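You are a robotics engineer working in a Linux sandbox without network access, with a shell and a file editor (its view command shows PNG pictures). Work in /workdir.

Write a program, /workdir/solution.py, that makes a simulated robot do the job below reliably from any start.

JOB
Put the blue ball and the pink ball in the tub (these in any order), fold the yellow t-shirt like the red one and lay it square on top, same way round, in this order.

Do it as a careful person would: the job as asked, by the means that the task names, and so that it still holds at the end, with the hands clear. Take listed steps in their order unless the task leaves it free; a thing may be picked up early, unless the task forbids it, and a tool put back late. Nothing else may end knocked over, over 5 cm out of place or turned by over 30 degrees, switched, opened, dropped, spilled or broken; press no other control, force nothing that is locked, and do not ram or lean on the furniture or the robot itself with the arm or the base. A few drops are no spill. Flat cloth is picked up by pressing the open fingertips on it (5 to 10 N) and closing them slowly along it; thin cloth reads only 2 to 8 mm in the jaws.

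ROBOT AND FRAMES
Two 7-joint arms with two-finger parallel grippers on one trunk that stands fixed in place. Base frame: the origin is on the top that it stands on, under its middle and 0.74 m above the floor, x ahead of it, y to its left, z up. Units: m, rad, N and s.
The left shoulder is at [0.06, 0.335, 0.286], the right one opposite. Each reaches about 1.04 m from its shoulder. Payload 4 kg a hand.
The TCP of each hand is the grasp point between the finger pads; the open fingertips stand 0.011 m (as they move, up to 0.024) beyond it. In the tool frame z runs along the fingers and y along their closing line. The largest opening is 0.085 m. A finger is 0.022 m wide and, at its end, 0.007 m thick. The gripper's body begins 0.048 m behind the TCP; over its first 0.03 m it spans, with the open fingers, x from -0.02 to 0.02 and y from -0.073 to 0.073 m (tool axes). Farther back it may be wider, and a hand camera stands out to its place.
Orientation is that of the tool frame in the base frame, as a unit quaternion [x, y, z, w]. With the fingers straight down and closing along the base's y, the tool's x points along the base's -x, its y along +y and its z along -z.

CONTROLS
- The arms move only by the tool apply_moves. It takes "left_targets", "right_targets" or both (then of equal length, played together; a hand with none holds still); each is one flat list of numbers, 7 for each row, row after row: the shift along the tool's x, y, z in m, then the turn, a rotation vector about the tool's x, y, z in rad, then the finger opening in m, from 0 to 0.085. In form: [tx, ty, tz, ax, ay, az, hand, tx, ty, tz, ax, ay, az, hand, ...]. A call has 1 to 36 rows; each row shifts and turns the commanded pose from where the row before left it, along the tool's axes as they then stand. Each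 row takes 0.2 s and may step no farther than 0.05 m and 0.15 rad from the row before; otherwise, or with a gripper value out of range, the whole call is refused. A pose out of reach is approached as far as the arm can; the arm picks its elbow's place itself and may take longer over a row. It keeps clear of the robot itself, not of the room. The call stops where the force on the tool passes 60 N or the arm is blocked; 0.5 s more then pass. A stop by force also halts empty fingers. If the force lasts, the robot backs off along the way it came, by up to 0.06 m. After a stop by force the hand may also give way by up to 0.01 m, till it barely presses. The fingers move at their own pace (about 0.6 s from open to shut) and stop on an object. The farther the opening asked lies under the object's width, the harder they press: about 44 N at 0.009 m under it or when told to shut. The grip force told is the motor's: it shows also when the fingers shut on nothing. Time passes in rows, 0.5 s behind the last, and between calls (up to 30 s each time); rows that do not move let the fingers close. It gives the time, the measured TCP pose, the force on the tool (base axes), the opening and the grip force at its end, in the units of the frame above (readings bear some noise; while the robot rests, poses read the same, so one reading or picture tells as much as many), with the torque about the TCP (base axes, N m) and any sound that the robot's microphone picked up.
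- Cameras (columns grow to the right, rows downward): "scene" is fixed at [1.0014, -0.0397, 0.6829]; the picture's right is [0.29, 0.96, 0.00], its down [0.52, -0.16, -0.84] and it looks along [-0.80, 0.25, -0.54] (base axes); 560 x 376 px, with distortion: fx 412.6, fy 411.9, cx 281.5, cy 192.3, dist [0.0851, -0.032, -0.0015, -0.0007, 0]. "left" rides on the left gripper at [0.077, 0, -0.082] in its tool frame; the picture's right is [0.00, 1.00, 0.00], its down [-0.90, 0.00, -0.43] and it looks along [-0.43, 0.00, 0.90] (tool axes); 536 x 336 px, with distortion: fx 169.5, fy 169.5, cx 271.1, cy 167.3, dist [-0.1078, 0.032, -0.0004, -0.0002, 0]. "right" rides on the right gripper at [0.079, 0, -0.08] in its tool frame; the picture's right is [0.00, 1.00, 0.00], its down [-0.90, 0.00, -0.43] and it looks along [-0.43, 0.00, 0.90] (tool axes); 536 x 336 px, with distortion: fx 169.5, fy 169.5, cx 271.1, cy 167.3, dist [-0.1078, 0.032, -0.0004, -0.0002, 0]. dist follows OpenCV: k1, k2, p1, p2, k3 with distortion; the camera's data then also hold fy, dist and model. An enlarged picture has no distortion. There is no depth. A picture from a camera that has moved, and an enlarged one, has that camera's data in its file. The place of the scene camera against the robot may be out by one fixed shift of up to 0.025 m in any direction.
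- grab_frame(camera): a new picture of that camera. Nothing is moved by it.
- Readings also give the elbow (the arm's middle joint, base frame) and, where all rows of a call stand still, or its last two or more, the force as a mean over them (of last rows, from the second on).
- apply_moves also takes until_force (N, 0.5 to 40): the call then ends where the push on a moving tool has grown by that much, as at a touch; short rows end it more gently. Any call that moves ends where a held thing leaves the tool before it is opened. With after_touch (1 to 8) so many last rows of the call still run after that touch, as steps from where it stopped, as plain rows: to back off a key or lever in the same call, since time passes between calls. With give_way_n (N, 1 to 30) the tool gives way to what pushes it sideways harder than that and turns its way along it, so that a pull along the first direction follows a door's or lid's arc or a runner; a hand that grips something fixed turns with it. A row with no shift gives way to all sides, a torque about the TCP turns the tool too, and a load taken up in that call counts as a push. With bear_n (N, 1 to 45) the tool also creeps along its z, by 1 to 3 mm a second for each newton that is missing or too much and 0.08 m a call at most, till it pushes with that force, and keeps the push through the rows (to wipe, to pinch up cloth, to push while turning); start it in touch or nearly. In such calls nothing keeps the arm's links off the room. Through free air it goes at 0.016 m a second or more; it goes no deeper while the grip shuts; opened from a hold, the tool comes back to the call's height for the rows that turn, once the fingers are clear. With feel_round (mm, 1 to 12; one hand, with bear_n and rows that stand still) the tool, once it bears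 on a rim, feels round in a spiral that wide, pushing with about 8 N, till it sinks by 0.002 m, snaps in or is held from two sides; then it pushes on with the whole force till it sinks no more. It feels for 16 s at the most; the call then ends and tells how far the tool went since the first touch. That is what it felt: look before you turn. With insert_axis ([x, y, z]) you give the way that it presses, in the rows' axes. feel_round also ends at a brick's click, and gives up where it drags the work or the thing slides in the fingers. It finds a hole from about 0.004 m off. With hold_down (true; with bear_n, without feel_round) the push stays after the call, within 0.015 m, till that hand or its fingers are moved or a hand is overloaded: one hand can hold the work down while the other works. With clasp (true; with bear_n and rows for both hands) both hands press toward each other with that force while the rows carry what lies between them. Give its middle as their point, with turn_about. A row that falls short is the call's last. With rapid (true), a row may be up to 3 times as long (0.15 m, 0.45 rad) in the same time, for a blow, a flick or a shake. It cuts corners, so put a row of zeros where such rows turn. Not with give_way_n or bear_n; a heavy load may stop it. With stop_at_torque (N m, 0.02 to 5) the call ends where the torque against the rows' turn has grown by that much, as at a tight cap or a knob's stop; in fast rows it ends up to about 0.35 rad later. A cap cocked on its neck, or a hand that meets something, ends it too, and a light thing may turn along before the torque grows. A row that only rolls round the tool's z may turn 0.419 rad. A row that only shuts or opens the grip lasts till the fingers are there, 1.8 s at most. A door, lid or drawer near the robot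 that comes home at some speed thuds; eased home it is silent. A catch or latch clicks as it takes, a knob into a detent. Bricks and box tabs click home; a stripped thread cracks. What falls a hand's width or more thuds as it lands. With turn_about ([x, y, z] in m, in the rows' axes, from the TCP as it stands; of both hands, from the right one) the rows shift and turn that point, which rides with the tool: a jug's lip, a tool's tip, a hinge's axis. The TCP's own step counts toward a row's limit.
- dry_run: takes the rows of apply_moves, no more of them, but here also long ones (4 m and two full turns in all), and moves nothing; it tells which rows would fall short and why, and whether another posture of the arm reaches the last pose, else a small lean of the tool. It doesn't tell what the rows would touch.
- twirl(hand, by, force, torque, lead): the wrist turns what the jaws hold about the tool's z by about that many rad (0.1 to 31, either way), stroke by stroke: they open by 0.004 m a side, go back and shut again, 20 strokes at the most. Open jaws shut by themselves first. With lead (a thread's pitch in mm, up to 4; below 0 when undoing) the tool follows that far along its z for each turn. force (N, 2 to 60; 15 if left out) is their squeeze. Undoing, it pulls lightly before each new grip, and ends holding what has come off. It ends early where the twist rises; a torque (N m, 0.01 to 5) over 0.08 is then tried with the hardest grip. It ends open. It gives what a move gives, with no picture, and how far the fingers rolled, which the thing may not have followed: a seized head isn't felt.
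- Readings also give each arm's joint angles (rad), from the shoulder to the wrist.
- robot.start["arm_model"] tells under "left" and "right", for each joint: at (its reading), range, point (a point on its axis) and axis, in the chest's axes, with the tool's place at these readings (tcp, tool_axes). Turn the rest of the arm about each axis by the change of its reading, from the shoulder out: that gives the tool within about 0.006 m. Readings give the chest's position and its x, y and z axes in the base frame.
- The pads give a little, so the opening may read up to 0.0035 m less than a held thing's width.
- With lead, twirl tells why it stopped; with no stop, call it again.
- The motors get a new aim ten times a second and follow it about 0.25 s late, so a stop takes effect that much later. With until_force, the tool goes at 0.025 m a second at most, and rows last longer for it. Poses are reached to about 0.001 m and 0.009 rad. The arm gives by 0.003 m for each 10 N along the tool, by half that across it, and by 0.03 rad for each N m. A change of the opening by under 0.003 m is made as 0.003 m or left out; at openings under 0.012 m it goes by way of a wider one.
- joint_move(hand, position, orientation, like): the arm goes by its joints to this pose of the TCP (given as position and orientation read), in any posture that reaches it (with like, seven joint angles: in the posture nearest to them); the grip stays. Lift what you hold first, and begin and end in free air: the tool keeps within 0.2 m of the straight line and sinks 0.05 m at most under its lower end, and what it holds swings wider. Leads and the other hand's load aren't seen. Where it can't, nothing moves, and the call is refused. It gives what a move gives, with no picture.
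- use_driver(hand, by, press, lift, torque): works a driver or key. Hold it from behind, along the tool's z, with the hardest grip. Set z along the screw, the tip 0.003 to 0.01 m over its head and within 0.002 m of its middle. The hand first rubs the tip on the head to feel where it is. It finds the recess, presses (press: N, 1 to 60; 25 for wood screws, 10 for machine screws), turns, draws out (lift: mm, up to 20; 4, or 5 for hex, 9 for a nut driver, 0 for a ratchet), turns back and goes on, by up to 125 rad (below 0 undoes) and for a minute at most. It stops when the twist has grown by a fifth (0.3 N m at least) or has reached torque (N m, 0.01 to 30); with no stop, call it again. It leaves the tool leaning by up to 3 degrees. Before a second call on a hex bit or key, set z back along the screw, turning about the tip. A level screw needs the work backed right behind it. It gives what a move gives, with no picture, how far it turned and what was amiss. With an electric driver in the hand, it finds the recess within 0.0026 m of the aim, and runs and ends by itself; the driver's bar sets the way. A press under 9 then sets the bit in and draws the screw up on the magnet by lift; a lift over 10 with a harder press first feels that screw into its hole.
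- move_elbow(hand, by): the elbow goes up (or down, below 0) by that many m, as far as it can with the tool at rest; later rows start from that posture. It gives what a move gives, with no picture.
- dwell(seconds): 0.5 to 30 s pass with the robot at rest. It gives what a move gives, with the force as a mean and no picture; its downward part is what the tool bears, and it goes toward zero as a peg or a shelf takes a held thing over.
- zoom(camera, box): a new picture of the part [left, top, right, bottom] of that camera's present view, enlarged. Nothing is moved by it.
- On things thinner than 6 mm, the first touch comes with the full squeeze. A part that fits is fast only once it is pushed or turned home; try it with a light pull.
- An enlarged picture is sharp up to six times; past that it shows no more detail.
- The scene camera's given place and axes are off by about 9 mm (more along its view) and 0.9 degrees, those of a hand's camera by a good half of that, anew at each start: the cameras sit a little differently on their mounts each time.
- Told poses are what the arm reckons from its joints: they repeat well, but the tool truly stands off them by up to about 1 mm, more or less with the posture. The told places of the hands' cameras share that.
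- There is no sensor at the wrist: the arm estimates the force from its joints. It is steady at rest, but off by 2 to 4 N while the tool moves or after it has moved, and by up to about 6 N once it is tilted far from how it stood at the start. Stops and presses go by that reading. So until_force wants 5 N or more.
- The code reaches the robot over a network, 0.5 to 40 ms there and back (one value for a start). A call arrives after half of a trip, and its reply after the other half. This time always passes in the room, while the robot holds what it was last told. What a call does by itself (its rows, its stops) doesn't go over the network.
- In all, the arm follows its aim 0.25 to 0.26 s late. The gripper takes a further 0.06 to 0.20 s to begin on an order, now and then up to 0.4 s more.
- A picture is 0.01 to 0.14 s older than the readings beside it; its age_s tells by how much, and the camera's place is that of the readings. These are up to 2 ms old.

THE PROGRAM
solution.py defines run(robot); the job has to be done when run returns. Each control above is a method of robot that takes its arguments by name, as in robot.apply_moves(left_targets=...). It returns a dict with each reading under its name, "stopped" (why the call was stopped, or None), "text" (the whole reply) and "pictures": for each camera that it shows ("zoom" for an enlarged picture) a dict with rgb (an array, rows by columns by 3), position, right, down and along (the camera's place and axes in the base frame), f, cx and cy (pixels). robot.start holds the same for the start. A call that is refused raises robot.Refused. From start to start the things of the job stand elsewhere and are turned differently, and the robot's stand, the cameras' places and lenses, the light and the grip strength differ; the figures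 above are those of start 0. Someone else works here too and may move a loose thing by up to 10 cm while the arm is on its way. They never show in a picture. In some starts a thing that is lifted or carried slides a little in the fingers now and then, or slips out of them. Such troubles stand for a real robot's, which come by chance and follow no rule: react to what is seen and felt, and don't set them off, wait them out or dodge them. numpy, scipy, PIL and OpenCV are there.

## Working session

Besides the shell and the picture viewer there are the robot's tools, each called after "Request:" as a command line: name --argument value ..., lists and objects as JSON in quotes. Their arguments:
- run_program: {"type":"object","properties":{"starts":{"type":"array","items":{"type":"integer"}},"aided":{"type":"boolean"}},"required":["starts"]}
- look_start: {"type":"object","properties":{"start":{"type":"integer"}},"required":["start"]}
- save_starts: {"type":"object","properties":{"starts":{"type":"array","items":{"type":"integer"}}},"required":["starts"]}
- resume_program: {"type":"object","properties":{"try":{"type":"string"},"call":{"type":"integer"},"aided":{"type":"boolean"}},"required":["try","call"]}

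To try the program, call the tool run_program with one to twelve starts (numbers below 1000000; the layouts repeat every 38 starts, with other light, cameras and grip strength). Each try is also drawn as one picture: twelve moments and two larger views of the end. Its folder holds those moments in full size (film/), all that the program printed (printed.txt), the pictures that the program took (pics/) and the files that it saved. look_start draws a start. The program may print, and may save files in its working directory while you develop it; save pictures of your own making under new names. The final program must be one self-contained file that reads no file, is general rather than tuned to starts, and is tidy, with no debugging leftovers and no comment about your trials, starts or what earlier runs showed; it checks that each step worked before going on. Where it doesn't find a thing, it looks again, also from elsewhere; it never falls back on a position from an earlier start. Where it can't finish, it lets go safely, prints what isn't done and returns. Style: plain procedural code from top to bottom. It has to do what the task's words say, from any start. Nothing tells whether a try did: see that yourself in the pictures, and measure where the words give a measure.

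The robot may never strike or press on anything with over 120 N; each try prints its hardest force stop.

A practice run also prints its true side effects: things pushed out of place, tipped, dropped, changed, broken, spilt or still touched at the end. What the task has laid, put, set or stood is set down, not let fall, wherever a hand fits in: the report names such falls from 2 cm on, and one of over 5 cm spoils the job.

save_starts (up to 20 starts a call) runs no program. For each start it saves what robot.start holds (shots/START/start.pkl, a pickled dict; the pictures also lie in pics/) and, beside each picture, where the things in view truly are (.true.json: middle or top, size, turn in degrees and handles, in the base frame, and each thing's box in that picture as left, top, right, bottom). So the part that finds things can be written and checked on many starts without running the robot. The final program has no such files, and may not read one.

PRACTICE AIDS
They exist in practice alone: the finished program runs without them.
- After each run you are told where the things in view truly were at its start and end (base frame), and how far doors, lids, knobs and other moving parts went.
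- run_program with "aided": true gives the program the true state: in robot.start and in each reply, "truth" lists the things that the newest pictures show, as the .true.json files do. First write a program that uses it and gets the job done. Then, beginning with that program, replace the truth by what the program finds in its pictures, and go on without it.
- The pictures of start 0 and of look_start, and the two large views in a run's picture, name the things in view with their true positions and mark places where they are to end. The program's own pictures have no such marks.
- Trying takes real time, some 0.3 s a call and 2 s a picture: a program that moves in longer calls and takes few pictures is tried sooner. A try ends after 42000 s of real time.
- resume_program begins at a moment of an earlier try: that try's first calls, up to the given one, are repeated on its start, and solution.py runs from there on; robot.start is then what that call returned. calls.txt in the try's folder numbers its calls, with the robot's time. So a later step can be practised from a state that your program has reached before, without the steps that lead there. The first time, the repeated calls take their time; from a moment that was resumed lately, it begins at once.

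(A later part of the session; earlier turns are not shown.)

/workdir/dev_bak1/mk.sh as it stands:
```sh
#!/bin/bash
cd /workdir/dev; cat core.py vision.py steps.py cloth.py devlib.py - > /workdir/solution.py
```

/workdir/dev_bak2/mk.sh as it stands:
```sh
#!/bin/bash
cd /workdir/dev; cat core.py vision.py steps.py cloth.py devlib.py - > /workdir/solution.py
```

View /workdir/view/a.png

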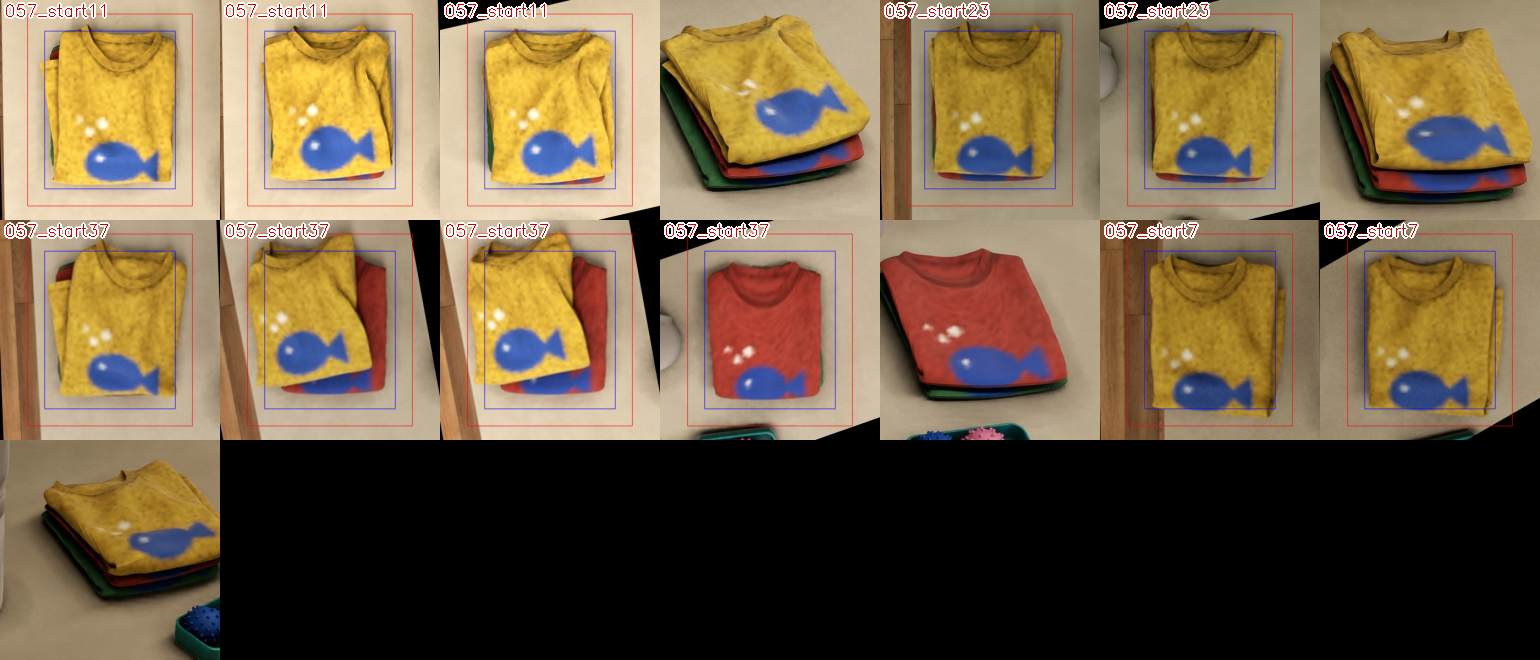

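```bash
cd /workdir/dev; ls; wc -l *.py; cat mk.sh; cat main.py
```

```text
T.pkl
body.py
cloth.py
collect.py
core.py
devlib.py
ds.py
ed.py
edges.py
fake.py
hems.py
ikm.py
kin.py
last.py
lib.py
main.py
mk.sh
montage.py
pack.py
rep.py
seq.py
show.py
showm.py
sm.sh
sp.py
states.py
steps.py
top.py
tri.py
vision.py
zs.py
   17 body.py
  362 cloth.py
   17 collect.py
  359 core.py
   67 devlib.py
   11 ds.py
    6 ed.py
   14 edges.py
   33 fake.py
   18 hems.py
   28 ikm.py
   23 kin.py
    8 last.py
  181 lib.py
   60 main.py
   12 montage.py
   23 pack.py
   13 rep.py
   10 seq.py
    9 show.py
   15 showm.py
   17 sp.py
   18 states.py
  281 steps.py
   25 top.py
   11 tri.py
  155 vision.py
   10 zs.py
 1803 total
#!/bin/bash
cd /workdir/dev; cat core.py vision.py steps.py cloth.py main.py devlib.py - > /workdir/solution.py


# ---------------------------------------------------------------- the job

def lay_on_pile(slack):
    """Fold the strip on to the pile at its station and square it up. Tells whether it lies neatly."""
    pile, g = S['pile'], gauge(see_shirt(), far_side=0.5)
    if not is_strip(g, slack + 0.008) or not stage('page', fold_onto_pile(g, pile)):
        return False
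    p = gauge_packet(pile)
    for _ in range(2):
        if p is None or abs(p['tips'][:, 0] + 0.114).max() > 0.045 or size(packet_shift(p)) < (0.015 if is_neat(p) else 0.004):
            break
        stage('square', square_up(p, pile))
        let_go()
        p = gauge_packet(pile)
    return is_neat(p)


def fold_shirt():
    """Spread the shirt, tuck its sides under and fold it on to the pile. What turns out badly is done again."""
    for attempt in range(GOES):
        shirt, slack = spread_shirt(), 0.001 * attempt
        if not stage('spread', shirt is not None):
            return False
        for hand in HANDS:
            if hand not in S['offset']:
                calibrate(hand, shirt['print'].mean(0))
        g = fold_sides(see_shirt() or shirt)
        if stage('strip', is_strip(g, slack)) and stage('room', make_room(g)):
            if not stage('bring', bring_pile()):
                return False
            if stage('neat', lay_on_pile(slack)):
                return True
            let_go()
            if attempt < GOES - 1:
                clear_pile(S['pile'])
        let_go()
    return False


def run(robot):
    begin(robot)
    tubs = [tub for tub in map(find_tub, robot.start['pictures'].values()) if tub is not None]
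    table_ahead = not tubs or tubs[0][1] > 0
    if not table_ahead:
        S.update(wall=-np.inf, sweep=np.outer([0.75, 0.9, 0.55], tubs[0][:2]))
    undone = {'the balls are not both in the tub': True, 'the yellow t-shirt does not lie neatly folded on the pile': True}
    balls, shirt = undone
    undone[balls] = not stage('balls', put_balls_in_tub())
    if table_ahead and not undone[balls]:
        S['edge'] = find_edge(S['wide']) or find(lambda _: find_edge(S['wide']), SWEEP[1]); stage('edge', S['edge'])
        undone[shirt] = S['edge'] is None or not fold_shirt()
    if 'home' in S:
        undone['the pile and the tub are not both back in their places'] = not stage('back', put_pile_back())
        view(S['home'], 0.26); report(); side(S['home']) #DEV
        undone[balls] = not put_balls_in_tub()
    move(**{hand: raised(hand, 0.25) for hand in HANDS})
    for what in filter(undone.get, undone):
        print('Not done:', what)
```

```bash
cd /workdir/dev; cat core.py vision.py
```

```text
from itertools import product

import cv2
import numpy as np
from scipy.ndimage import gaussian_filter1d
from scipy.optimize import least_squares, minimize
from scipy.spatial.transform import Rotation as Rot

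HANDS = ('left', 'right')
SHOULDER = {'left': np.array([0.06, 0.335, 0.286]), 'right': np.array([0.06, -0.335, 0.286])}
UPPER_ARM, FOREARM, HAND, FINGERTIP = 0.421, 0.314, 0.334, 0.024
POLE = np.array([[0, 0, 0.03], [0.03, 0, 0.1]] + [[-0.23 * (z - 0.1), 0, z] for z in np.arange(0.16, 0.9, 0.06)])
OPEN = 0.085
BALL_HEIGHT, TUB_HEIGHT, PILE_HEIGHT, PACKET_HEIGHT = 0.048, 0.03, 0.042, 0.06
DRIFT = 0.14
GOES = 6
SWING = np.interp(np.arange(18), [3, 8, 12], [0, 0.07, 0])
SWEEP = np.array([[0.24, 0.55], [0.3, 0.25], [0.2, 0.8], [0.28, -0.05], [0.3, -0.28]])
UP = np.array([0.0, 0.0, 1.0])
S = {}


# ---------------------------------------------------------------- poses
# A pose is [x, y, z of the shut fingertips, yaw of the camera's side, lean along x, lean along y, opening].
# Angles are in degrees. A lean that is left out is chosen; any other value that is left out is kept.

def pose(p=None, z=None, yaw=None, lean=None, grip=None):
    q = np.full(7, np.nan)
    if p is not None:
        q[:len(p)] = p
    for part, value in ((2, z), (3, yaw), (slice(4, 6), lean), (6, grip)):
        if value is not None:
            q[part] = value
    return q


def unit(degrees):
    return np.array([np.cos(np.radians(degrees)), np.sin(np.radians(degrees))])


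def heading(v):
    return np.degrees(np.arctan2(v[1], v[0]))


def nearest(angle, to, period=360):
    return to + (angle - to + period / 2) % period - period / 2


def size(v):
    return np.linalg.norm(v, axis=-1)


def axes(q):
    q = np.asarray(q, float)
    zero = np.zeros_like(q[..., 3])
    lean = Rot.from_rotvec(np.stack([q[..., 5], -q[..., 4], zero], -1), degrees=True)
    yaw = Rot.from_rotvec(np.stack([zero, zero, q[..., 3]], -1), degrees=True)
    return (lean * yaw).as_matrix() * [1, -1, -1]


def measured(hand, yaw_near):
    turn = Rot.from_quat(S['reply'][hand + '_orientation']).as_matrix()
    along = turn[:, 2]
    flat = max(size(along[:2]), 1e-9)
    lean = along[:2] / flat * np.degrees(np.arctan2(flat, -along[2]))
    upright = Rot.from_rotvec([-lean[1], lean[0], 0], degrees=True).apply(turn[:, 0])
    tip = S['reply'][hand + '_position'] + FINGERTIP * along
    return np.array([*tip, nearest(heading(upright), yaw_near), *lean])


def outward(hand, p):
    return heading(np.array(p[:2]) - SHOULDER[hand][:2])


def raised(hand, z=0.12):
    return pose(z=max(S[hand][2], z))


def aside(hand):
    return pose([0.36, 0.435 if hand == 'left' else -0.33, 0.286], yaw=0, lean=(0, 0), grip=0.04)


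def begin(robot):
    robot.start.setdefault('arm_model', pickle.load(open('/workdir/shots/25/start.pkl', 'rb'))['arm_model']) #DEV
    S.update(robot=robot, reply=robot.start, model=robot.start['arm_model'], offset={}, wall=-0.48, sweep=SWEEP)
    for hand in HANDS:
        roll = np.degrees(robot.start[hand + '_joint angles'][6]) * (1 if hand == 'right' else -1)
        width = robot.start[hand + '_grip_width']
        S[hand] = np.r_[measured(hand, outward(hand, robot.start[hand + '_position']) + roll), OPEN if width > 0.08 else 0 if width < 0.012 else width]


# ---------------------------------------------------------------- arms

def arm(hand, q):
    """Points along an arm in the poses q (elbow up), and how far each pose is from being an easy one."""
    turn, top, tip = axes(q), SHOULDER[hand], q[:, :3]
    along = turn[:, :, 2]
    wrist = tip - HAND * along
    reach = size(wrist - top)[:, None]
    line = (wrist - top) / reach
    lift = UP - line * line[:, 2:]
    part = np.minimum((UPPER_ARM ** 2 - FOREARM ** 2 + reach ** 2) / (2 * reach), UPPER_ARM)
    elbow = top + part * line + np.sqrt(UPPER_ARM ** 2 - part ** 2) * lift / (size(lift)[:, None] + 1e-9)
    forearm = np.einsum('nji,nj->ni', turn, wrist - elbow)
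    bend = np.arctan2(size(forearm[:, :2]), forearm[:, 2])
    roll = nearest(heading(forearm.T), q[:, 3] - heading((wrist - top).T))
    camera = tip + turn @ [0.07, 0, -0.105]
    points = [top - z * UP + 0 * tip for z in (0.24, 0.16, 0.08)] + [top + (elbow - top) * k / 5 for k in range(5)]
    points += [elbow + (wrist - elbow) * k / 4 for k in range(4)] + [wrist + along * 0.06 * k for k in range(5)] + [camera]
    points = np.stack(points, 1)
    own = size(points[:, 13:, None] - points[:, None, :5]).min((1, 2))
    pole = size(points[:, 8:, None] - POLE).min((1, 2))
    strain = np.stack([0.275 - reach[:, 0], reach[:, 0] - 0.70, (bend - 1.92) * 0.3, 0.13 - size((wrist - top)[:, :2]),
                       0.105 - own, 0.085 - pole, 0.045 - points[:, 12:, 2].min(1), (abs(roll) - 150) * 0.002, (0.3 - bend) * 0.1,
                       0.4 * (((top - elbow)[:, :2] * unit(heading(line.T)).T).sum(1) - 0.17), S['wall'] - points[:, :, 1].min(1)], 1)
    return points, np.maximum(strain, 0)


def strain(paths, room=0.125):
    (left, a), (right, b) = (arm(hand, paths[hand]) for hand in HANDS)
    gap = (size(left[:, :, None] - right[:, None]) - SWING[:, None] - SWING).min(2)
    return np.c_[a, b, np.maximum(room - gap, 0)]


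def choose_leans(paths, room):
    """Fill in the free leans: smooth, small, within reach, and clear of the other arm and the pole."""
    leans = np.concatenate([paths[hand][:, 4:6] for hand in HANDS], 1)
    free = np.repeat(np.stack([paths[hand][:, 7] > 0 for hand in HANDS], 1), 2, 1)

    def trouble(values):
        paths['left'][:, 4:6], paths['right'][:, 4:6] = values[:, :2], values[:, 2:]
        return ((strain(paths, room) * 400) ** 2).sum(1)

    def cost(x):
        leans[free] = x
        base = trouble(leans)
        slope = np.stack([(trouble(leans + nudge) - base) / 0.01 for nudge in np.eye(4) * 0.01], 1) + 2 * leans / 40 ** 2
        change = np.diff(leans, axis=0) / 5
        slope[1:] += 2 * change / 5
        slope[:-1] -= 2 * change / 5
        return base.sum() + (change ** 2).sum() + ((leans / 40) ** 2).sum(), slope[free]

    inward = np.concatenate([-unit(heading((paths[hand][:, :2] - SHOULDER[hand][:2]).T)).T for hand in HANDS], 1)
    results = []
    for guess in (leans.copy(), 25 * inward, 0 * inward) if free.any() else ():
        results.append(minimize(cost, guess[free], jac=True, method='L-BFGS-B', bounds=[(-55, 55)] * free.sum(), options={'maxiter': 60}))
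        leans[free] = min(results, key=lambda result: result.fun).x
        if trouble(leans).max() < 15:
            break


def stretched(marks, counts):
    """Rows that go from mark to mark in so many even steps each."""
    at = np.r_[0, np.cumsum(counts)]
    return np.stack([np.interp(np.arange(at[-1] + 1), at, column) for column in np.transpose(marks)], 1)


def plan(ways, step, rows):
    """Rows of poses for both hands through their waypoints. An eighth column tells where the lean is free."""
    count, marks = len(next(iter(ways.values()))), {}
    for hand in HANDS:
        marks[hand] = [np.r_[S[hand], 0]]
        for q in ways.get(hand, [S[hand]] * count):
            marks[hand].append(np.r_[np.where(np.isnan(q), marks[hand][-1][:7], q), np.isnan(q[4])])
    changes = np.diff(list(marks.values()), axis=1)
    needed = np.maximum(size(changes[..., :3]) / step, size(changes[..., 3:6]) / 12).max(0)
    return {hand: stretched(marks[hand], np.maximum(np.ceil(needed - 1e-6), rows)) for hand in HANDS}


def rows_of(path):
    turn = axes(path)
    tcp = path[:, :3] - FINGERTIP * turn[:, :, 2]
    shift = np.einsum('nji,nj->ni', turn[:-1], np.diff(tcp, axis=0))
    twist = Rot.from_matrix(np.einsum('nji,njk->nik', turn[:-1], turn[1:])).as_rotvec()
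    return np.c_[shift, twist, np.clip(path[1:, 6], 0, OPEN)]


def tool_from_joints(hand, angles):
    """The tool's place and axes, its Jacobian and the elbow at these joint angles."""
    model = S['model'][hand]
    turn, shift, points, lines = np.eye(3), SHOULDER[hand][2] * UP, [], []
    for point, line, change in zip(np.array(model['point']), np.array(model['axis']), angles - model['at']):
        points.append(turn @ point + shift)
        lines.append(turn @ line)
        turn = turn @ cv2.Rodrigues(line * change)[0]
        shift = points[-1] - turn @ point
    tcp = turn @ model['tcp'] + shift
    return tcp, turn @ np.transpose(model['tool_axes']), np.c_[np.cross(lines, tcp - points), lines].T, points[3]


def follow(hand, angles, path, used=1):
    """The joint angles and the elbow along a path, as the arm moves the joints that it uses no more than it must."""
    postures, elbows = [], []
    for tip, wanted in zip(path[:, :3], axes(path)):
        for part in (0.4, 0.7, 1.0):
            tcp, turn, slope, elbow = tool_from_joints(hand, angles)
            miss, slope = np.r_[tip - FINGERTIP * wanted[:, 2] - tcp, Rot.from_matrix(wanted @ turn.T).as_rotvec()], slope * used
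            angles = angles + part * slope.T @ np.linalg.solve(slope @ slope.T + 1e-4 * np.eye(6), miss)
        postures.append(angles)
        elbows.append(tool_from_joints(hand, angles)[3])
    return np.array(postures), np.array(elbows)


def elbow_drift(hand, path):
    """How far the elbow will swing aside along a path. A shoulder or wrist that winds up counts as a swing too."""
    postures, elbows = follow(hand, np.array(S['reply'][hand + '_joint angles'], float), path)
    return np.maximum(size(elbows - arm(hand, path)[0][:, 8]), (abs(postures) * [0, 0, 0.1, 0, 0.055, 0, 0]).max(1))


def set_elbow(hand):
    """Bring the elbow back up. A free hand in free air also unwinds its shoulder."""
    q, side = S[hand], 1 if hand == 'right' else -1
    if q[2] > 0.095 and not holds_cloth(hand):
        guess = np.array([side * np.radians(outward(hand, q)), 0.3, 0, 1.5, 0, 1.3, side * np.radians(q[3] - outward(hand, q))])
        like = follow(hand, guess, np.tile(q, (4, 1)), np.arange(7) != 2)[0][-1]
        try:
            S['reply'] = S['robot'].joint_move(hand=hand, position=(q[:3] - FINGERTIP * axes(q)[:, 2]).tolist(),
                                               orientation=Rot.from_matrix(axes(q)).as_quat().tolist(), like=like.tolist())
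            log('   JOINT', hand, np.round(like, 2).tolist(), S['reply'][hand + '_joint angles'], S['reply']['stopped']) #DEV
            return
        except S['robot'].Refused as refusal:
            log('   JOINT REFUSED', refusal, np.round(like, 2).tolist()) #DEV
            pass
    S['reply'] = S['robot'].move_elbow(hand=hand, by=0.1)


def rows_with_elbow_up(hand, path):
    """Set the elbow right if it has swung aside; gives the number of rows for which it will stay so."""
    drift = elbow_drift(hand, path)
    if drift.max() > DRIFT and drift[0] > 0.06:
        before = S['reply'] #DEV
        set_elbow(hand)
        log('   ELBOW', hand, round(drift[0], 2), round(drift.max(), 2), '->', np.round(elbow_drift(hand, path)[[0, -1]], 2), round(S['reply']['time'] - before['time'], 1), 's', np.round(before[hand + '_joint angles'][:3], 1)) #DEV
        drift = elbow_drift(hand, path)
    too_far = drift > max(DRIFT, drift[0] + 0.03)
    return min(max(too_far.argmax() - 1, 3) if too_far.any() else 36, 12 if drift.max() > 0.1 and path[:, 2].max() > 0.25 else 36, len(path) - 1)


def play(paths, hands, options):
    """Play the rows of the hands that move. Gives the rows that are left where the arms fell short."""
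    steps = np.array([rows_of(paths[hand]) for hand in hands])
    counts = np.maximum(np.ceil(np.maximum(size(steps[..., :3]) / 0.048, size(steps[..., 3:6]) / 0.14).max(0)), 1)
    paths = {hand: stretched(path, counts) for hand, path in paths.items()}
    while len(paths['left']) > 1:
        count = min(rows_with_elbow_up(hand, paths[hand][:37]) for hand in hands)
        part = {hand: paths[hand][:count + 1, :7] for hand in hands}
        S['reply'] = S['robot'].apply_moves(**{hand + '_targets': rows_of(path).ravel().tolist() for hand, path in part.items()}, **options)
        note(part) #DEV
        misses = {hand: part[hand][:, :6] - measured(hand, part[hand][-1, 3]) for hand in hands}
        arrived = not S['reply']['stopped'] and all(size(miss[-1, :3]) < 0.015 and size(miss[-1, 3:]) < 6 for miss in misses.values())
        reached = {hand: count if arrived else (size(miss[:, :3]) + size(miss[:, 3:]) / 500).argmin() for hand, miss in misses.items()}
        for hand in hands:
            S[hand] = part[hand][reached[hand]].copy()
            if options or not arrived:
                S[hand][:6] = measured(hand, S[hand][3])
        if not arrived:
            log('   SHORT') #DEV
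            return {hand: np.r_[[np.r_[S[hand], 0]], path[min(reached.values()):]] for hand, path in paths.items()}
        paths = {hand: path[count:] for hand, path in paths.items()}
    return None


def move(left=None, right=None, step=0.045, rows=1, **options):
    """Take the hands through their waypoints, with more room between the arms if they block each other. Tells whether they got there."""
    ways = {hand: way if isinstance(way, list) else [way] for hand, way in zip(HANDS, (left, right)) if way is not None}
    paths = plan(ways, np.array(step), np.array(rows))
    for room in (0.125, 0.165):
        choose_leans(paths, room)
        paths = play(paths, list(ways), options)
        if paths is None or options or 'other arm' not in (S['reply']['stopped'] or 'other arm'):
            break
        for hand in HANDS:
            set_elbow(hand)
    return paths is None


# ---------------------------------------------------------------- cameras

def project(picture, points):
    d = np.asarray(points, float) - picture['position']
    depth = d @ picture['along']
    x, y = (d @ picture[axis] / np.maximum(depth, 1e-3) for axis in ('right', 'down'))
    if picture.get('dist') is not None:
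        k1, k2, p1, p2 = picture['dist'][:4]
        r2 = np.minimum(x * x + y * y, 25)
        s = 1 + k1 * r2 + k2 * r2 * r2
        x, y = x * s + 2 * p1 * x * y + p2 * (r2 + 2 * x * x), y * s + p1 * (r2 + 2 * y * y) + 2 * p2 * x * y
    u = np.where(depth > 1e-3, picture['f'] * x + picture['cx'], -1e4)
    return np.stack([u, picture.get('fy', picture['f']) * y + picture['cy']], -1)


def rays(picture, pixels):
    matrix = np.array([[picture['f'], 0, picture['cx']], [0, picture.get('fy', picture['f']), picture['cy']], [0, 0, 1.0]])
    lens = np.array(picture['dist'] if picture.get('dist') is not None else [0] * 5, float)
    flat = cv2.undistortPointsIter(np.array(pixels, float).reshape(-1, 1, 2), matrix, lens, None, None, (3, 40, 1e-6))[:, 0]
    d = flat @ [picture['right'], picture['down']] + picture['along']
    return d / size(d)[:, None]


def on_plane(picture, pixels, z):
    d = rays(picture, pixels)
    return picture['position'] + d * ((z - picture['position'][2]) / d[:, 2:])


def viewpoint(place, target, yaw):
    """The pose that puts the hand's camera at a place, looking at a target."""
    way = np.subtract(target, place) / size(np.subtract(target, place))
    lean = least_squares(lambda l: axes([0, 0, 0, yaw, *l]) @ [-0.43, 0, 0.903] - way, [0.0, 0.0]).x
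    return pose(place - axes([0, 0, 0, yaw, *lean]) @ [0.078, 0, -0.081 - FINGERTIP], yaw=yaw, lean=lean)


def photo(camera):
    S['seen'] = S['robot'].grab_frame(camera=camera) #DEV
    return S['seen']['pictures'][camera] #DEV
    return S['robot'].grab_frame(camera=camera)['pictures'][camera]


def enlarged(camera, picture, points):
    pixels = project(picture, points)
    box = np.r_[np.maximum(pixels.min(0), 0), np.minimum(pixels.max(0), picture['rgb'].shape[1::-1])]
    S['zooms'] = S.get('zooms', -1) + 1 #DEV
    return S['robot'].zoom(camera=camera, box=[int(v) for v in box])['pictures']['zoom']


# ---------------------------------------------------------------- pinching cloth

def pinch_poses(spots, z=0.0):
    """Poses for pinches, given as hand: (place, wished yaw). The tool leans only about its closing line, so both fingertips touch."""
    swing, tilt = (grid.ravel() for grid in np.meshgrid(np.arange(-90, 91, 15.0), np.arange(-30, 46, 5.0)))
    options = {hand: np.array([np.r_[S[hand] if holds_cloth(hand) else aside(hand), 0]]) for hand in HANDS}
    for hand, (place, yaw) in spots.items():
        q = np.c_[np.tile(place[:2], (len(tilt), 1)), z + 0.011 * abs(np.sin(np.radians(tilt))), yaw + swing, (tilt * unit(yaw + swing)).T,
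                  0 * tilt, (tilt / 30) ** 2 + (swing / 35) ** 2]
        options[hand] = q[(((arm(hand, q)[1] * 400) ** 2).sum(1) + q[:, 7]).argsort()[:60]]
    picks = np.meshgrid(*(range(len(options[hand])) for hand in HANDS))
    pairs = {hand: options[hand][pick.ravel()] for hand, pick in zip(HANDS, picks)}
    cost = ((strain(pairs) * 400) ** 2).sum(1) + pairs['left'][:, 7] + pairs['right'][:, 7]
    return {hand: pairs[hand][cost.argmin(), :7] for hand in spots}, cost.min()


def holds_cloth(hand):
    return S[hand][6] == 0 and S['reply'][hand + '_grip_width'] > 0.0012


def pinch(spots, width=0.04, press=0.0005, z=0.0):
    """Press the open fingertips on the cloth and shut them, once more and harder if they come up empty."""
    poses = pinch_poses(spots, z)[0]
    for depth in (press, press + 0.0015):
        ways = {hand: [raised(hand)] + [aside(hand)] * 5 for hand in HANDS if not holds_cloth(hand)}
        for hand, q in poses.items():
            here = dict(p=q[:2], yaw=q[3], lean=q[4:6])
            ways[hand] = [raised(hand, z + (0.03 if size(S[hand][:2] - q[:2]) < 0.02 else 0.11)), pose(q[:2], z + 0.1, q[3], grip=width),
                          pose(z=q[2] + 0.03, **here), pose(z=q[2] - depth, **here), pose(z=q[2] + 0.001 - depth, grip=0, **here), pose(**here)]
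        if not move(**ways, rows=[1, 1, 2, 2, 1, 1]):
            return False
        poses = {hand: q for hand, q in poses.items() if not holds_cloth(hand)}
        if not poses:
            return True
    return False


# ---------------------------------------------------------------- finding things
# A patch is the list of the map's points that a thing covers. A box is [x, y, heading, length, width].

CELL = 0.002
MAP = np.array([-0.3, -1.0]) + CELL * np.stack(np.mgrid[:560, :1000], -1)


def colours(picture):
    """Which pixels show which colour, judged against the colour of the table."""
    rgb = cv2.GaussianBlur(picture['rgb'].astype(np.float32), (0, 0), 0.7) + 2
    bright = rgb.max(2)
    pale = rgb[(rgb.min(2) > 0.62 * bright) & (bright > 0.55 * np.percentile(bright, 95))]
    r, g, b = np.moveaxis(rgb / (np.median(pale, 0) if len(pale) > 100 else bright.mean()), 2, 0)
    lit = np.maximum(np.maximum(r, g), b) > 0.17
    return {'yellow': lit & (b < 0.47 * g) & (g > 0.62 * r) & (g < 1.1 * r),
            'red': lit & (g < 0.52 * r) & (b < 1.35 * g) & (b < 0.6 * r),
            'pink': lit & (g < 0.78 * r) & (b > 1.2 * g) & (b < 1.1 * r),
            'blue': lit & (r < 0.55 * b) & (g < 0.62 * b),
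            'teal': lit & (r < 0.62 * g) & (g > 0.7 * b) & (g < 1.25 * b),
            'floor': lit & (b < 0.75 * r) & (b > 0.47 * g) & (b < 0.9 * g) & (g > 0.55 * r) & (g < 0.9 * r)}


def chart(picture, z):
    """The colours of a picture, redrawn on the map for things at the height z."""
    pixels = project(picture, np.dstack([MAP, np.full(MAP.shape[:2], z)])).astype(np.float32)
    return {name: cv2.remap(mask.astype(np.float32), pixels, None, cv2.INTER_LINEAR) > 0.5 for name, mask in colours(picture).items()}


def disc(radius):
    return cv2.getStructuringElement(cv2.MORPH_ELLIPSE, (2 * round(radius / CELL) + 1,) * 2)


def outlines(mask, bridge=0.002):
    """Outlines of the patches in a mask, in the map's cells, largest first."""
    mask = cv2.morphologyEx(mask.astype(np.uint8), cv2.MORPH_CLOSE, disc(bridge))
    mask = cv2.morphologyEx(mask, cv2.MORPH_OPEN, disc(0.002))
    return sorted(cv2.findContours(mask, cv2.RETR_EXTERNAL, cv2.CHAIN_APPROX_NONE)[0], key=cv2.contourArea, reverse=True)


def filled(outline):
    return cv2.drawContours(np.zeros(MAP.shape[:2], np.uint8), [outline], -1, 1, -1) > 0


def area(patch):
    return len(patch) * CELL ** 2


def in_frame(points, origin, degrees):
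    """Points as distances along a heading and to its left."""
    return (points - origin[:2]) @ np.stack([unit(degrees), unit(degrees + 90)], 1)


def from_frame(points, origin, degrees):
    return origin[:2] + np.asarray(points) @ np.stack([unit(degrees), unit(degrees + 90)])


def box_round(patch):
    middle, sides, turn = cv2.minAreaRect(patch.astype(np.float32))
    return np.array([*middle, turn + 90 * (sides[1] > sides[0]), max(sides) + CELL, min(sides) + CELL])


def find_shirt(picture, z=0.005):
    """The yellow shirt: its outline, its patch and the patch of its print."""
    seen = chart(picture, z)
    for outline in outlines((seen['yellow'] | seen['blue']) & (MAP[..., 0] < S['edge'] + 0.02), 0.005)[:4]:
        inside = cv2.dilate(filled(outline).astype(np.uint8), disc(0.002)) > 0
        if area(MAP[inside & seen['yellow']]) > 0.008:
            outline = outlines(inside)[0][:, 0]
            return {'outline': MAP[outline[:, 1], outline[:, 0]], 'patch': MAP[inside], 'print': MAP[inside & seen['blue']]}
    return None


def find_ball(picture, colour):
    """The middle of the roundest ball-sized patch of a colour that is not a print on a shirt."""
    seen, balls = chart(picture, BALL_HEIGHT / 2), []
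    for outline in outlines(seen[colour])[:6]:
        inside = filled(outline)
        box = box_round(MAP[inside])
        ring = (cv2.dilate(inside.astype(np.uint8), disc(0.02)) > 0) & ~inside
        cloth = (seen['red'] | seen['yellow'])[ring].mean()
        if 0.033 < box[4] < 0.065 and box[3] < 0.085 and cloth < 0.25:
            balls.append((size(box[3:] - BALL_HEIGHT) + 0.2 * cloth, MAP[inside].mean(0)))
    return min(balls, key=lambda ball: ball[0])[1] if balls else None


def find_tub(picture):
    """The box round the tub's rim. Balls in it may hide parts of the rim."""
    teal = chart(picture, TUB_HEIGHT)['teal']
    parts = sorted((teal & filled(outline) for outline in outlines(cv2.dilate(teal.astype(np.uint8), disc(0.012)))[:5]), key=np.sum)
    box = box_round(MAP[parts[-1]]) if parts else np.zeros(5)
    return box if 0.12 < box[3] < 0.16 and 0.062 < box[4] < 0.1 else None


def find_top(picture, colour, z):
    """The patch of a folded shirt that lies on top of the pile."""
    seen = chart(picture, z)
    found = outlines(seen[colour] & (MAP[..., 1] > 0.05))
    return MAP[filled(cv2.convexHull(found[0]))] if found and cv2.contourArea(found[0]) * CELL ** 2 > 0.015 else None


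def find_pile(picture):
    """The box of the pile with its height, heading away from the collar: there the corners are cut away, and at the other end lies the print."""
    for colour, z in (('red', PILE_HEIGHT), ('yellow', PACKET_HEIGHT)):
        patch = find_top(picture, colour, z)
        if patch is None:
            continue
        box = box_round(patch)
        blue = MAP[chart(picture, z)['blue']]
        blue = blue[(abs(in_frame(blue, box, box[2])) < box[3:] / 2).all(1)]
        if area(patch) > 0.8 * box[3] * box[4] and 0.15 < box[4] < box[3] < 0.27 and area(blue) > 0.001:
            return np.r_[box[:2], nearest(nearest(box[2], heading(blue.mean(0) - box[:2]), 90), 0), box[3:], z]
    return None


def find_edge(picture):
    """How far ahead the table ends."""
    floor = cv2.morphologyEx(chart(picture, 0)['floor'].astype(np.uint8), cv2.MORPH_OPEN, disc(0.014)) > 0
    floor = (floor & (MAP[..., 0] > 0.2))[:, abs(MAP[0, :, 1] - 0.15) < 0.45]
    return np.median(MAP[floor.argmax(0), 0, 0][floor.any(0)]) if floor.any(0).sum() > 100 else None


def corners(outline):
    """For each point of an outline: how unlike the corner of a cut piece it is, and the way into the cloth."""
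    outline = gaussian_filter1d(outline, 1, axis=0, mode='wrap')
    back, ahead = (np.stack([np.roll(outline, way * k, 0) - outline for k in range(2, 21)]) for way in (1, -1))
    arms = [side[-1] / size(side[-1])[:, None] for side in (back, ahead)]
    bent = sum(abs(np.einsum('kni,ni->kn', side, line[:, ::-1] * [1, -1])).mean(0) for side, line in zip((back, ahead), arms))
    angle = np.degrees(np.arccos(np.clip((arms[0] * arms[1]).sum(1), -1, 1)))
    inward = (arms[0] + arms[1]) / (size(arms[0] + arms[1])[:, None] + 1e-9)
    inside = [cv2.pointPolygonTest(outline.astype(np.float32), tuple(p), False) > 0 for p in outline + 0.012 * inward]
    return np.where(inside, bent / 0.002 + np.maximum(abs(angle - 85) - 15, 0) / 15, np.inf), inward


def open_area():
    """How much of the table the shirt covers at least once it has fallen open."""
    return np.interp(S['edge'], [0.34, 0.46], [0.05, 0.068])


def find_hem(shirt, slack):
    """The two corners of the hem, left and right as seen from the collar, if the shirt has such a straight and square end. One may hang over the table's edge."""
    patch, outline, found = shirt['patch'], shirt['outline'], []
    depth = np.interp(area(patch), [0.055, 0.09], [0.05, 0.09])
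    for way in range(0, 360, 3) if area(patch) > open_area() else ():
        u, v = in_frame(patch, patch.mean(0), way).T
        end, rim = u > u.max() - depth, outline[in_frame(outline, patch.mean(0), way)[:, 0] > u.max() - 0.8 * depth]
        width, least = np.ptp(v[end]), 0.23 if abs(way - 90) < 20 and patch[end, 0].max() > S['edge'] - 0.01 else 0.29
        flaw = 1 - area(patch[end]) / (depth * width) + 4 * max(least - width, width - 0.34, 0) + 3 * max(abs(v[end].mean()) - 0.015, 0)
        ends = rim[[(rim @ unit(way + turn)).argmax() for turn in (52, -52)]]
        if area(shirt['print']) < 0.003 or size(in_frame(shirt['print'].mean(0), ends.mean(0), way) + [0.22, 0]) < 0.06:
            found.append((flaw, ends))
    flaw, ends = min(found, key=lambda hem: hem[0], default=(1, None))
    log('HEM', f"{flaw:.2f}/{area(shirt['patch']):.3f}", None if ends is None else np.round(ends, 3).tolist()) #DEV
    return ends if flaw < slack else None
```

```bash
cd /workdir/dev; cat steps.py
```

```text
# ---------------------------------------------------------------- looking

def hand_for(place):
    return 'left' if place[1] > 0.2 else 'right'


def round_foot(hand, place):
    """A waypoint in front of the arm's own foot, if the way to a place leads past that."""
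    crossing = (S[hand][1] - SHOULDER[hand][1]) * (place[1] - SHOULDER[hand][1]) < 0 and min(S[hand][0], place[0]) < 0.3
    return pose([0.34, SHOULDER[hand][1], max(S[hand][2], 0.25)]) if crossing else raised(hand)


def view(place, reach, turn=0, hand=None):
    """An enlarged picture of the table round a place, from a hand held above it."""
    place, hand = np.array(place[:2]), hand or hand_for(place)
    yaw = turn + (20 if place[1] > 0.4 else 0)
    spots = np.array([viewpoint([place[0] + ahead, place[1], 0.48], [*(place - 0.155 * unit(yaw)), 0], yaw) for ahead in (0, 0.03, 0.06, 0.1)])
    spot = spots[np.maximum(arm(hand, spots)[1].max(1), 0.005).argmin()]
    spot[6] = OPEN
    ways = {side: [raised(side), aside(side), aside(side), aside(side)] for side in HANDS if size(S[side][:2] - place) < 0.42 and not holds_cloth(side)}
    move(**{**ways, hand: [raised(hand), round_foot(hand, spot), spot, spot]})
    S['wide'] = photo(hand)
    picture = enlarged(hand, S['wide'], np.c_[from_frame(reach * np.array([[0.7, 1], [0.7, -1], [-0.7, 1], [-0.7, -1]]), place, yaw), np.zeros(4)])
    return {**picture, 'position': np.r_[from_frame(-S['offset'].get(hand, np.zeros(2)), picture['position'], yaw), picture['position'][2]]}


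def find(finder, near, reach=0.36):
    """Look for a thing near a place, then from the sides, then all over the table."""
    for place, turn in [(near, 0), (near, 40), (near, -40)] + [(place, 0) for place in S['sweep']]:
        found = finder(view(place, reach, turn))
        if found is not None:
            return found
        reach = 0.42
    return None


# ---------------------------------------------------------------- balls

def box_gap(boxes, points):
    """How far boxes are from the nearest of some points; below 0 where one is inside."""
    gap, (c, s) = np.inf, unit(boxes[..., 2])
    for point in points:
        x, y = np.moveaxis(point - boxes[..., :2], -1, 0)
        along, across = abs(x * c + y * s) - boxes[..., 3] / 2, abs(y * c - x * s) - boxes[..., 4] / 2
        gap = np.minimum(gap, np.hypot(np.maximum(along, 0), np.maximum(across, 0)) + np.minimum(np.maximum(along, across), 0))
    return gap


def rim(box):
    steps = np.linspace(-0.5, 0.5, 9)
    return from_frame([p for a in steps for b in (-0.5, 0.5) for p in ([a, b], [b, a])] * box[3:], box, box[2])


def grasp_pose(hand, place, z, yaws, near=()):
    """The easiest pose at a place that has one of these yaws and keeps the open fingers off the points near it."""
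    yaw, tilt = (grid.ravel() for grid in np.meshgrid(nearest(np.array(yaws), outward(hand, place)), np.arange(-20, 41, 5.0)))
    q = np.c_[np.tile([*place[:2], z], (len(yaw), 1)), yaw, (tilt * unit(yaw)).T, 0 * yaw]
    room = box_gap(np.c_[q[:, :2], yaw + 90, np.tile([0.11, 0.025], (len(yaw), 1))], near)
    cost = ((arm(hand, q)[1] * 400) ** 2).sum(1) + (tilt / 20) ** 2 + ((yaw - S[hand][3]) / 120) ** 2 + (np.maximum(0.025 - room, 0) * 150) ** 2
    return q[cost.argmin()]


def backed(q, distance, grip=np.nan):
    return np.r_[q[:3] - distance * axes(q)[:, 2], q[3:6], grip]


def holds_ball(hand):
    return S['reply'][hand + '_grip_width'] > BALL_HEIGHT - 0.007


def take_ball(hand, colour, ball, near):
    for _ in range(3):
        q = grasp_pose(hand, ball, 0.013, np.arange(0, 360, 15.0), near)
        move(**{hand: [raised(hand), backed(q, 0.13, OPEN), backed(q, 0.08), backed(q, 0.08)]})
        seen = find_ball(photo(hand), colour)
        log('BALL', colour, ball, seen) #DEV
        if seen is None or size(seen - ball) > 0.15:
            return False
        ball, shift = seen, size(seen - ball)
        if shift < 0.02:
            q[:2] = ball
            if move(**{hand: [backed(q, 0.06), backed(q, 0)]}, until_force=15):
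                move(**{hand: [pose(lean=q[4:6], grip=BALL_HEIGHT - 0.011), pose(lean=q[4:6]), backed(q, 0.1)]})
            return holds_ball(hand)
    return False


def set_ball_in_tub(hand, tub, other):
    """Lower the held ball into the end of the tub that is farther from the other ball."""
    for _ in range(3):
        end = max((from_frame([a, 0], tub, tub[2]) for a in (-0.033, 0.033)), key=lambda p: size(p - other))
        q = grasp_pose(hand, end, TUB_HEIGHT - 0.001, [tub[2], tub[2] + 180])
        above = backed(q, 0.13) - np.r_[0.04 * unit(q[3]), np.zeros(5)]
        move(**{hand: [raised(hand), above, above]})
        seen = find_tub(photo(hand))
        log('TUB', tub, seen) #DEV
        if not holds_ball(hand):
            return
        if seen is None:
            continue
        tub, shift = seen, seen[:2] - tub[:2]
        if size(shift) < 0.02:
            q[:2] += shift
            move(**{hand: backed(q, 0.045)})
            move(**{hand: backed(q, 0)}, until_force=8)
            move(**{hand: [pose(lean=q[4:6], grip=0.065), pose(lean=q[4:6]), backed(q, 0.1)]})
            return
    put_down(hand)


def put_down(hand):
    move(**{hand: [pose(S['taken from'], 0.12), pose(z=0.05)]})
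    move(**{hand: pose(z=0.013)}, until_force=8)
    move(**{hand: [pose(grip=OPEN), pose(), raised(hand)]})


def in_tub(ball, tub):
    return box_gap(tub, [ball]) < -0.01


def tub_and_balls(picture):
    things = find_tub(picture), {colour: find_ball(picture, colour) for colour in ('blue', 'pink')}, find_pile(picture)
    return None if things[0] is None or any(ball is None for ball in things[1].values()) else things


def put_balls_in_tub():
    for _ in range(8):
        found = find(tub_and_balls, S['sweep'][0], 0.42)
        if found is None:
            return False
        tub, balls, pile = found
        S['tub'], hand = tub, hand_for(tub)
        left_over = sorted((colour for colour in balls if not in_tub(balls[colour], tub)), key=lambda colour: -size(balls[colour] - tub[:2]))
        if not left_over:
            return True
        S['taken from'] = balls.pop(left_over[0])
        other, = balls.values()
        things = np.concatenate([rim(box[:5]) for box in (tub, np.r_[other, 0, 0.045, 0.045], pile) if box is not None])
        if take_ball(hand, left_over[0], S['taken from'], things):
            set_ball_in_tub(hand, tub, other)
    return False


# ---------------------------------------------------------------- moving the pile and the tub
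# Only the left hand reaches the pile where it stands. So it is slid round the left arm's foot to a station, and pushed back at the end.

def station():
    return np.array([np.clip(S['edge'] - 0.06, 0.265, 0.29), 0.21])


def lane():
    return min(station()[0] + 0.015, S['edge'] - 0.055)


def slide_pile(marks):
    """Press the open fingertips on the pile and take it through some poses, cutting the corners a little."""
    way, options = stretched(marks, np.ceil(size(np.diff(marks, axis=0) * [1, 1, 0.002]) / 0.02 + 0.01)), []
    way[1:-1] = gaussian_filter1d(way, 1.5, axis=0, mode='nearest')[1:-1]
    for ahead, turn, tilt in product((0.0, 0.045), range(-140, 81, 20), range(-30, 31, 5)):
        places, yaws = [from_frame(ahead * unit(turn), box, box[2]) for box in way], way[:, 2] + turn
        options.append(np.c_[places, PILE_HEIGHT - 0.005 + 0 * yaws, yaws, (tilt * unit(yaws)).T, OPEN + 0 * yaws])
    q = min(options, key=lambda q: (max(arm('left', q)[1].max(), q[:, 0].max() + 0.035 - S['edge']) * 400) ** 2 + (size(q[0, 4:6]) / 20) ** 2)
    log('SLIDE', np.round(way[[0, -1]], 3).tolist(), round(q[0, 3] - way[0, 2]), np.round(q[0, 4:6]), arm('left', q)[1].max().round(3)) #DEV
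    if move(left=[raised('left'), backed(q[0], 0.09, OPEN), backed(q[0], 0.03), q[0]], step=[0.045, 0.045, 0.03, 0.015]):
        move(left=list(q), step=0.025, rows=[6] + [1] * (len(q) - 1), bear_n=12)
    move(left=backed(S['left'], 0.08), step=0.03)


def turn_pile(pile, to):
    """Turn the pile clockwise, with a fingertip low against each of its ends, near opposite corners."""
    ways, count = {}, int((pile[2] - to) / 10) + 2
    turns = np.r_[pile[2], np.linspace(pile[2], to, count), to]
    middles = np.c_[pile[0] + 0 * turns, np.interp(turns, [pile[2] - 40, pile[2]], [0.14, pile[1]])]
    for hand, side in zip(HANDS, (1, -1)):
        reaches = 0.124 + np.r_[0.03, np.zeros(count), 0.018]
        way = [pose(from_frame([side * reach, -side * 0.06], place, turn), 0.007, turn, -26 * unit(turn / 2) if side > 0 else (20, 0), 0)
               for reach, place, turn in zip(reaches, middles, turns)]
        ways[hand] = [raised(hand), backed(way[0], 0.13), *way, backed(way[-1], 0.13)]
    move(**ways, step=[0.045, 0.045, 0.035] + [0.015] * (count + 1) + [0.045])


def push_pile(hand, pile, face, half, shift):
    """Push the pile along by a shift, with the open fingertips low on the side that looks away from a heading."""
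    way, yaw = unit(np.clip(nearest(heading(shift), face), face - 22, face + 22)), nearest(face, outward(hand, pile), 180)
    start, shift = pile[:2] - way * (half + 0.006) / (way @ unit(face)), (shift @ way) * way
    places = np.r_[[start - 0.055 * unit(face)], np.linspace(start, start + shift, 6), [start + shift - 0.02 * unit(face)]]
    options = [np.array([pose(place, (tilt - 46) / 3500, yaw, tilt * unit(face), OPEN) for place in places]) for tilt in range(26, 55, 7)]
    q = min(options, key=lambda q: max(arm(hand, q)[1][:, :2].max(), 0.003))
    other = HANDS[hand == 'left']
    ways = {other: [raised(other), aside(other) + np.r_[0, 0.2 * (other == 'left'), 0.1, np.zeros(4)], pose(), pose()],
            hand: [raised(hand), pose(q[0, :2] - 0.03 * unit(face), 0.16, yaw, grip=OPEN), backed(q[0], 0.05), q[0]]}
    if move(**ways, step=[0.045, 0.045, 0.045, 0.02]):
        move(**{hand: list(q[1:])}, step=0.018)
    move(**{hand: [backed(S[hand], 0.05), pose(z=0.17)]})


def push_tub(tub, shift):
    """Push the tub along its length with two fingertips, as nearly by a shift as that goes."""
    face = nearest(tub[2], heading(shift), 180)
    way = unit(np.clip(heading(shift), face - 10, face + 10))
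    start = tub[:2] - (tub[3] / 2 + 0.006) * unit(face)
    end = start + (shift @ way) * way
    above = pose(start - 0.022 * unit(face), 0.12, nearest(face, outward('left', tub), 180), grip=0.035)
    if move(left=[raised('left'), above, pose(z=0.06)]) and move(left=pose(z=0.012), until_force=10):
        move(left=[pose(start), pose(end), pose(end - 0.015 * unit(face))], step=0.015)
    move(left=raised('left'))


def see_pile(near):
    """Find the pile, and look again from right above it if it was elsewhere than thought."""
    S['pile'] = find(find_pile, near, 0.34)
    if S['pile'] is not None and size(S['pile'][:2] - near[:2]) > 0.05:
        S['pile'] = find(find_pile, S['pile'], 0.34)
    log('PILE', None if S['pile'] is None else np.round(S['pile'], 3).tolist()); pile_truth() #DEV
    return S['pile']


def move_tub(place):
    """Push the tub until it is level with a place."""
    for _ in range(4):
        tub = find(find_tub, S['tub'], 0.3)
        log('TUB', None if tub is None else np.round(tub, 3).tolist()) #DEV
        if tub is None:
            break
        S['tub'], shift = tub, place - tub[:2]
        if abs(shift @ unit(tub[2])) < 0.015:
            return True
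        push_tub(tub, shift)
        S['tub'] = place
    return False


def bring_pile():
    """Push the tub out of the way, slide the pile out from beside the arm's foot, and then to its station, turning its collar to the right."""
    near = np.array([lane(), S['home'][1]]) if 'home' in S else SWEEP[0] - [0.1, 0]
    for _ in range(7):
        pile, near = see_pile(near), station()
        if pile is None or pile[5] != PILE_HEIGHT:
            break
        if 'home' not in S:
            S['tub'] = tub = find(find_tub, S['tub'], 0.3)
            if tub is None:
                break
            S['home'], S['tub home'] = np.r_[pile[0], max(pile[1], min(pile[1] + 0.02, 0.535)), np.clip(5, pile[2] - 14, pile[2] + 14)], tub[:2]
            way = unit(np.clip(90, nearest(tub[2], 90, 180) - 10, nearest(tub[2], 90, 180) + 10))
            if not move_tub(tub[:2] + way * max(S['home'][1] + 0.22 - tub[1], 0) / way[1]):
                break
        if pile[1] > 0.35 and pile[0] < lane() - 0.03:
            near = np.array([lane(), min(pile[1] + 0.02, S['home'][1])])
            slide_pile([pile[:3], [*near, S['home'][2]]])
        elif pile[1] > 0.35:
            slide_pile([pile[:3], [lane(), near[1] + 0.05, 90], [*near, 90]])
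        elif size(pile[:2] - near) > 0.025 or abs(pile[2] - 90) > 7:
            slide_pile([pile[:3], [near[0], near[1] + abs(pile[2] - 90) / 500, (pile[2] + 90) / 2], [*near, 90]])
        else:
            return True
    return False


def put_pile_back():
    """Turn the pile back and push it home, first past the arm's foot and then in beside it. Then push the tub back too."""
    home, near = S['home'], station() if S['pile'] is None else S['pile']
    corner = np.array([station()[0], min(home[1], 0.645)])
    for _ in range(8):
        pile = see_pile(near)
        if pile is None:
            break
        shift, near = home[:2] - pile[:2], pile[:2]
        if pile[2] > 32 and pile[1] < 0.35:
            turn_pile(pile, 10)
        elif pile[1] < corner[1] - 0.025 and pile[0] > 0.22:
            near = corner
            push_pile('right', pile, home[2] + 90, 0.088, near - pile[:2])
        elif shift[0] < -0.024:
            near = home
            push_pile('left', pile, home[2] + 180, 0.096, shift)
        else:
            return move_tub(S['tub home']) and size(shift) < 0.04
    return False
```

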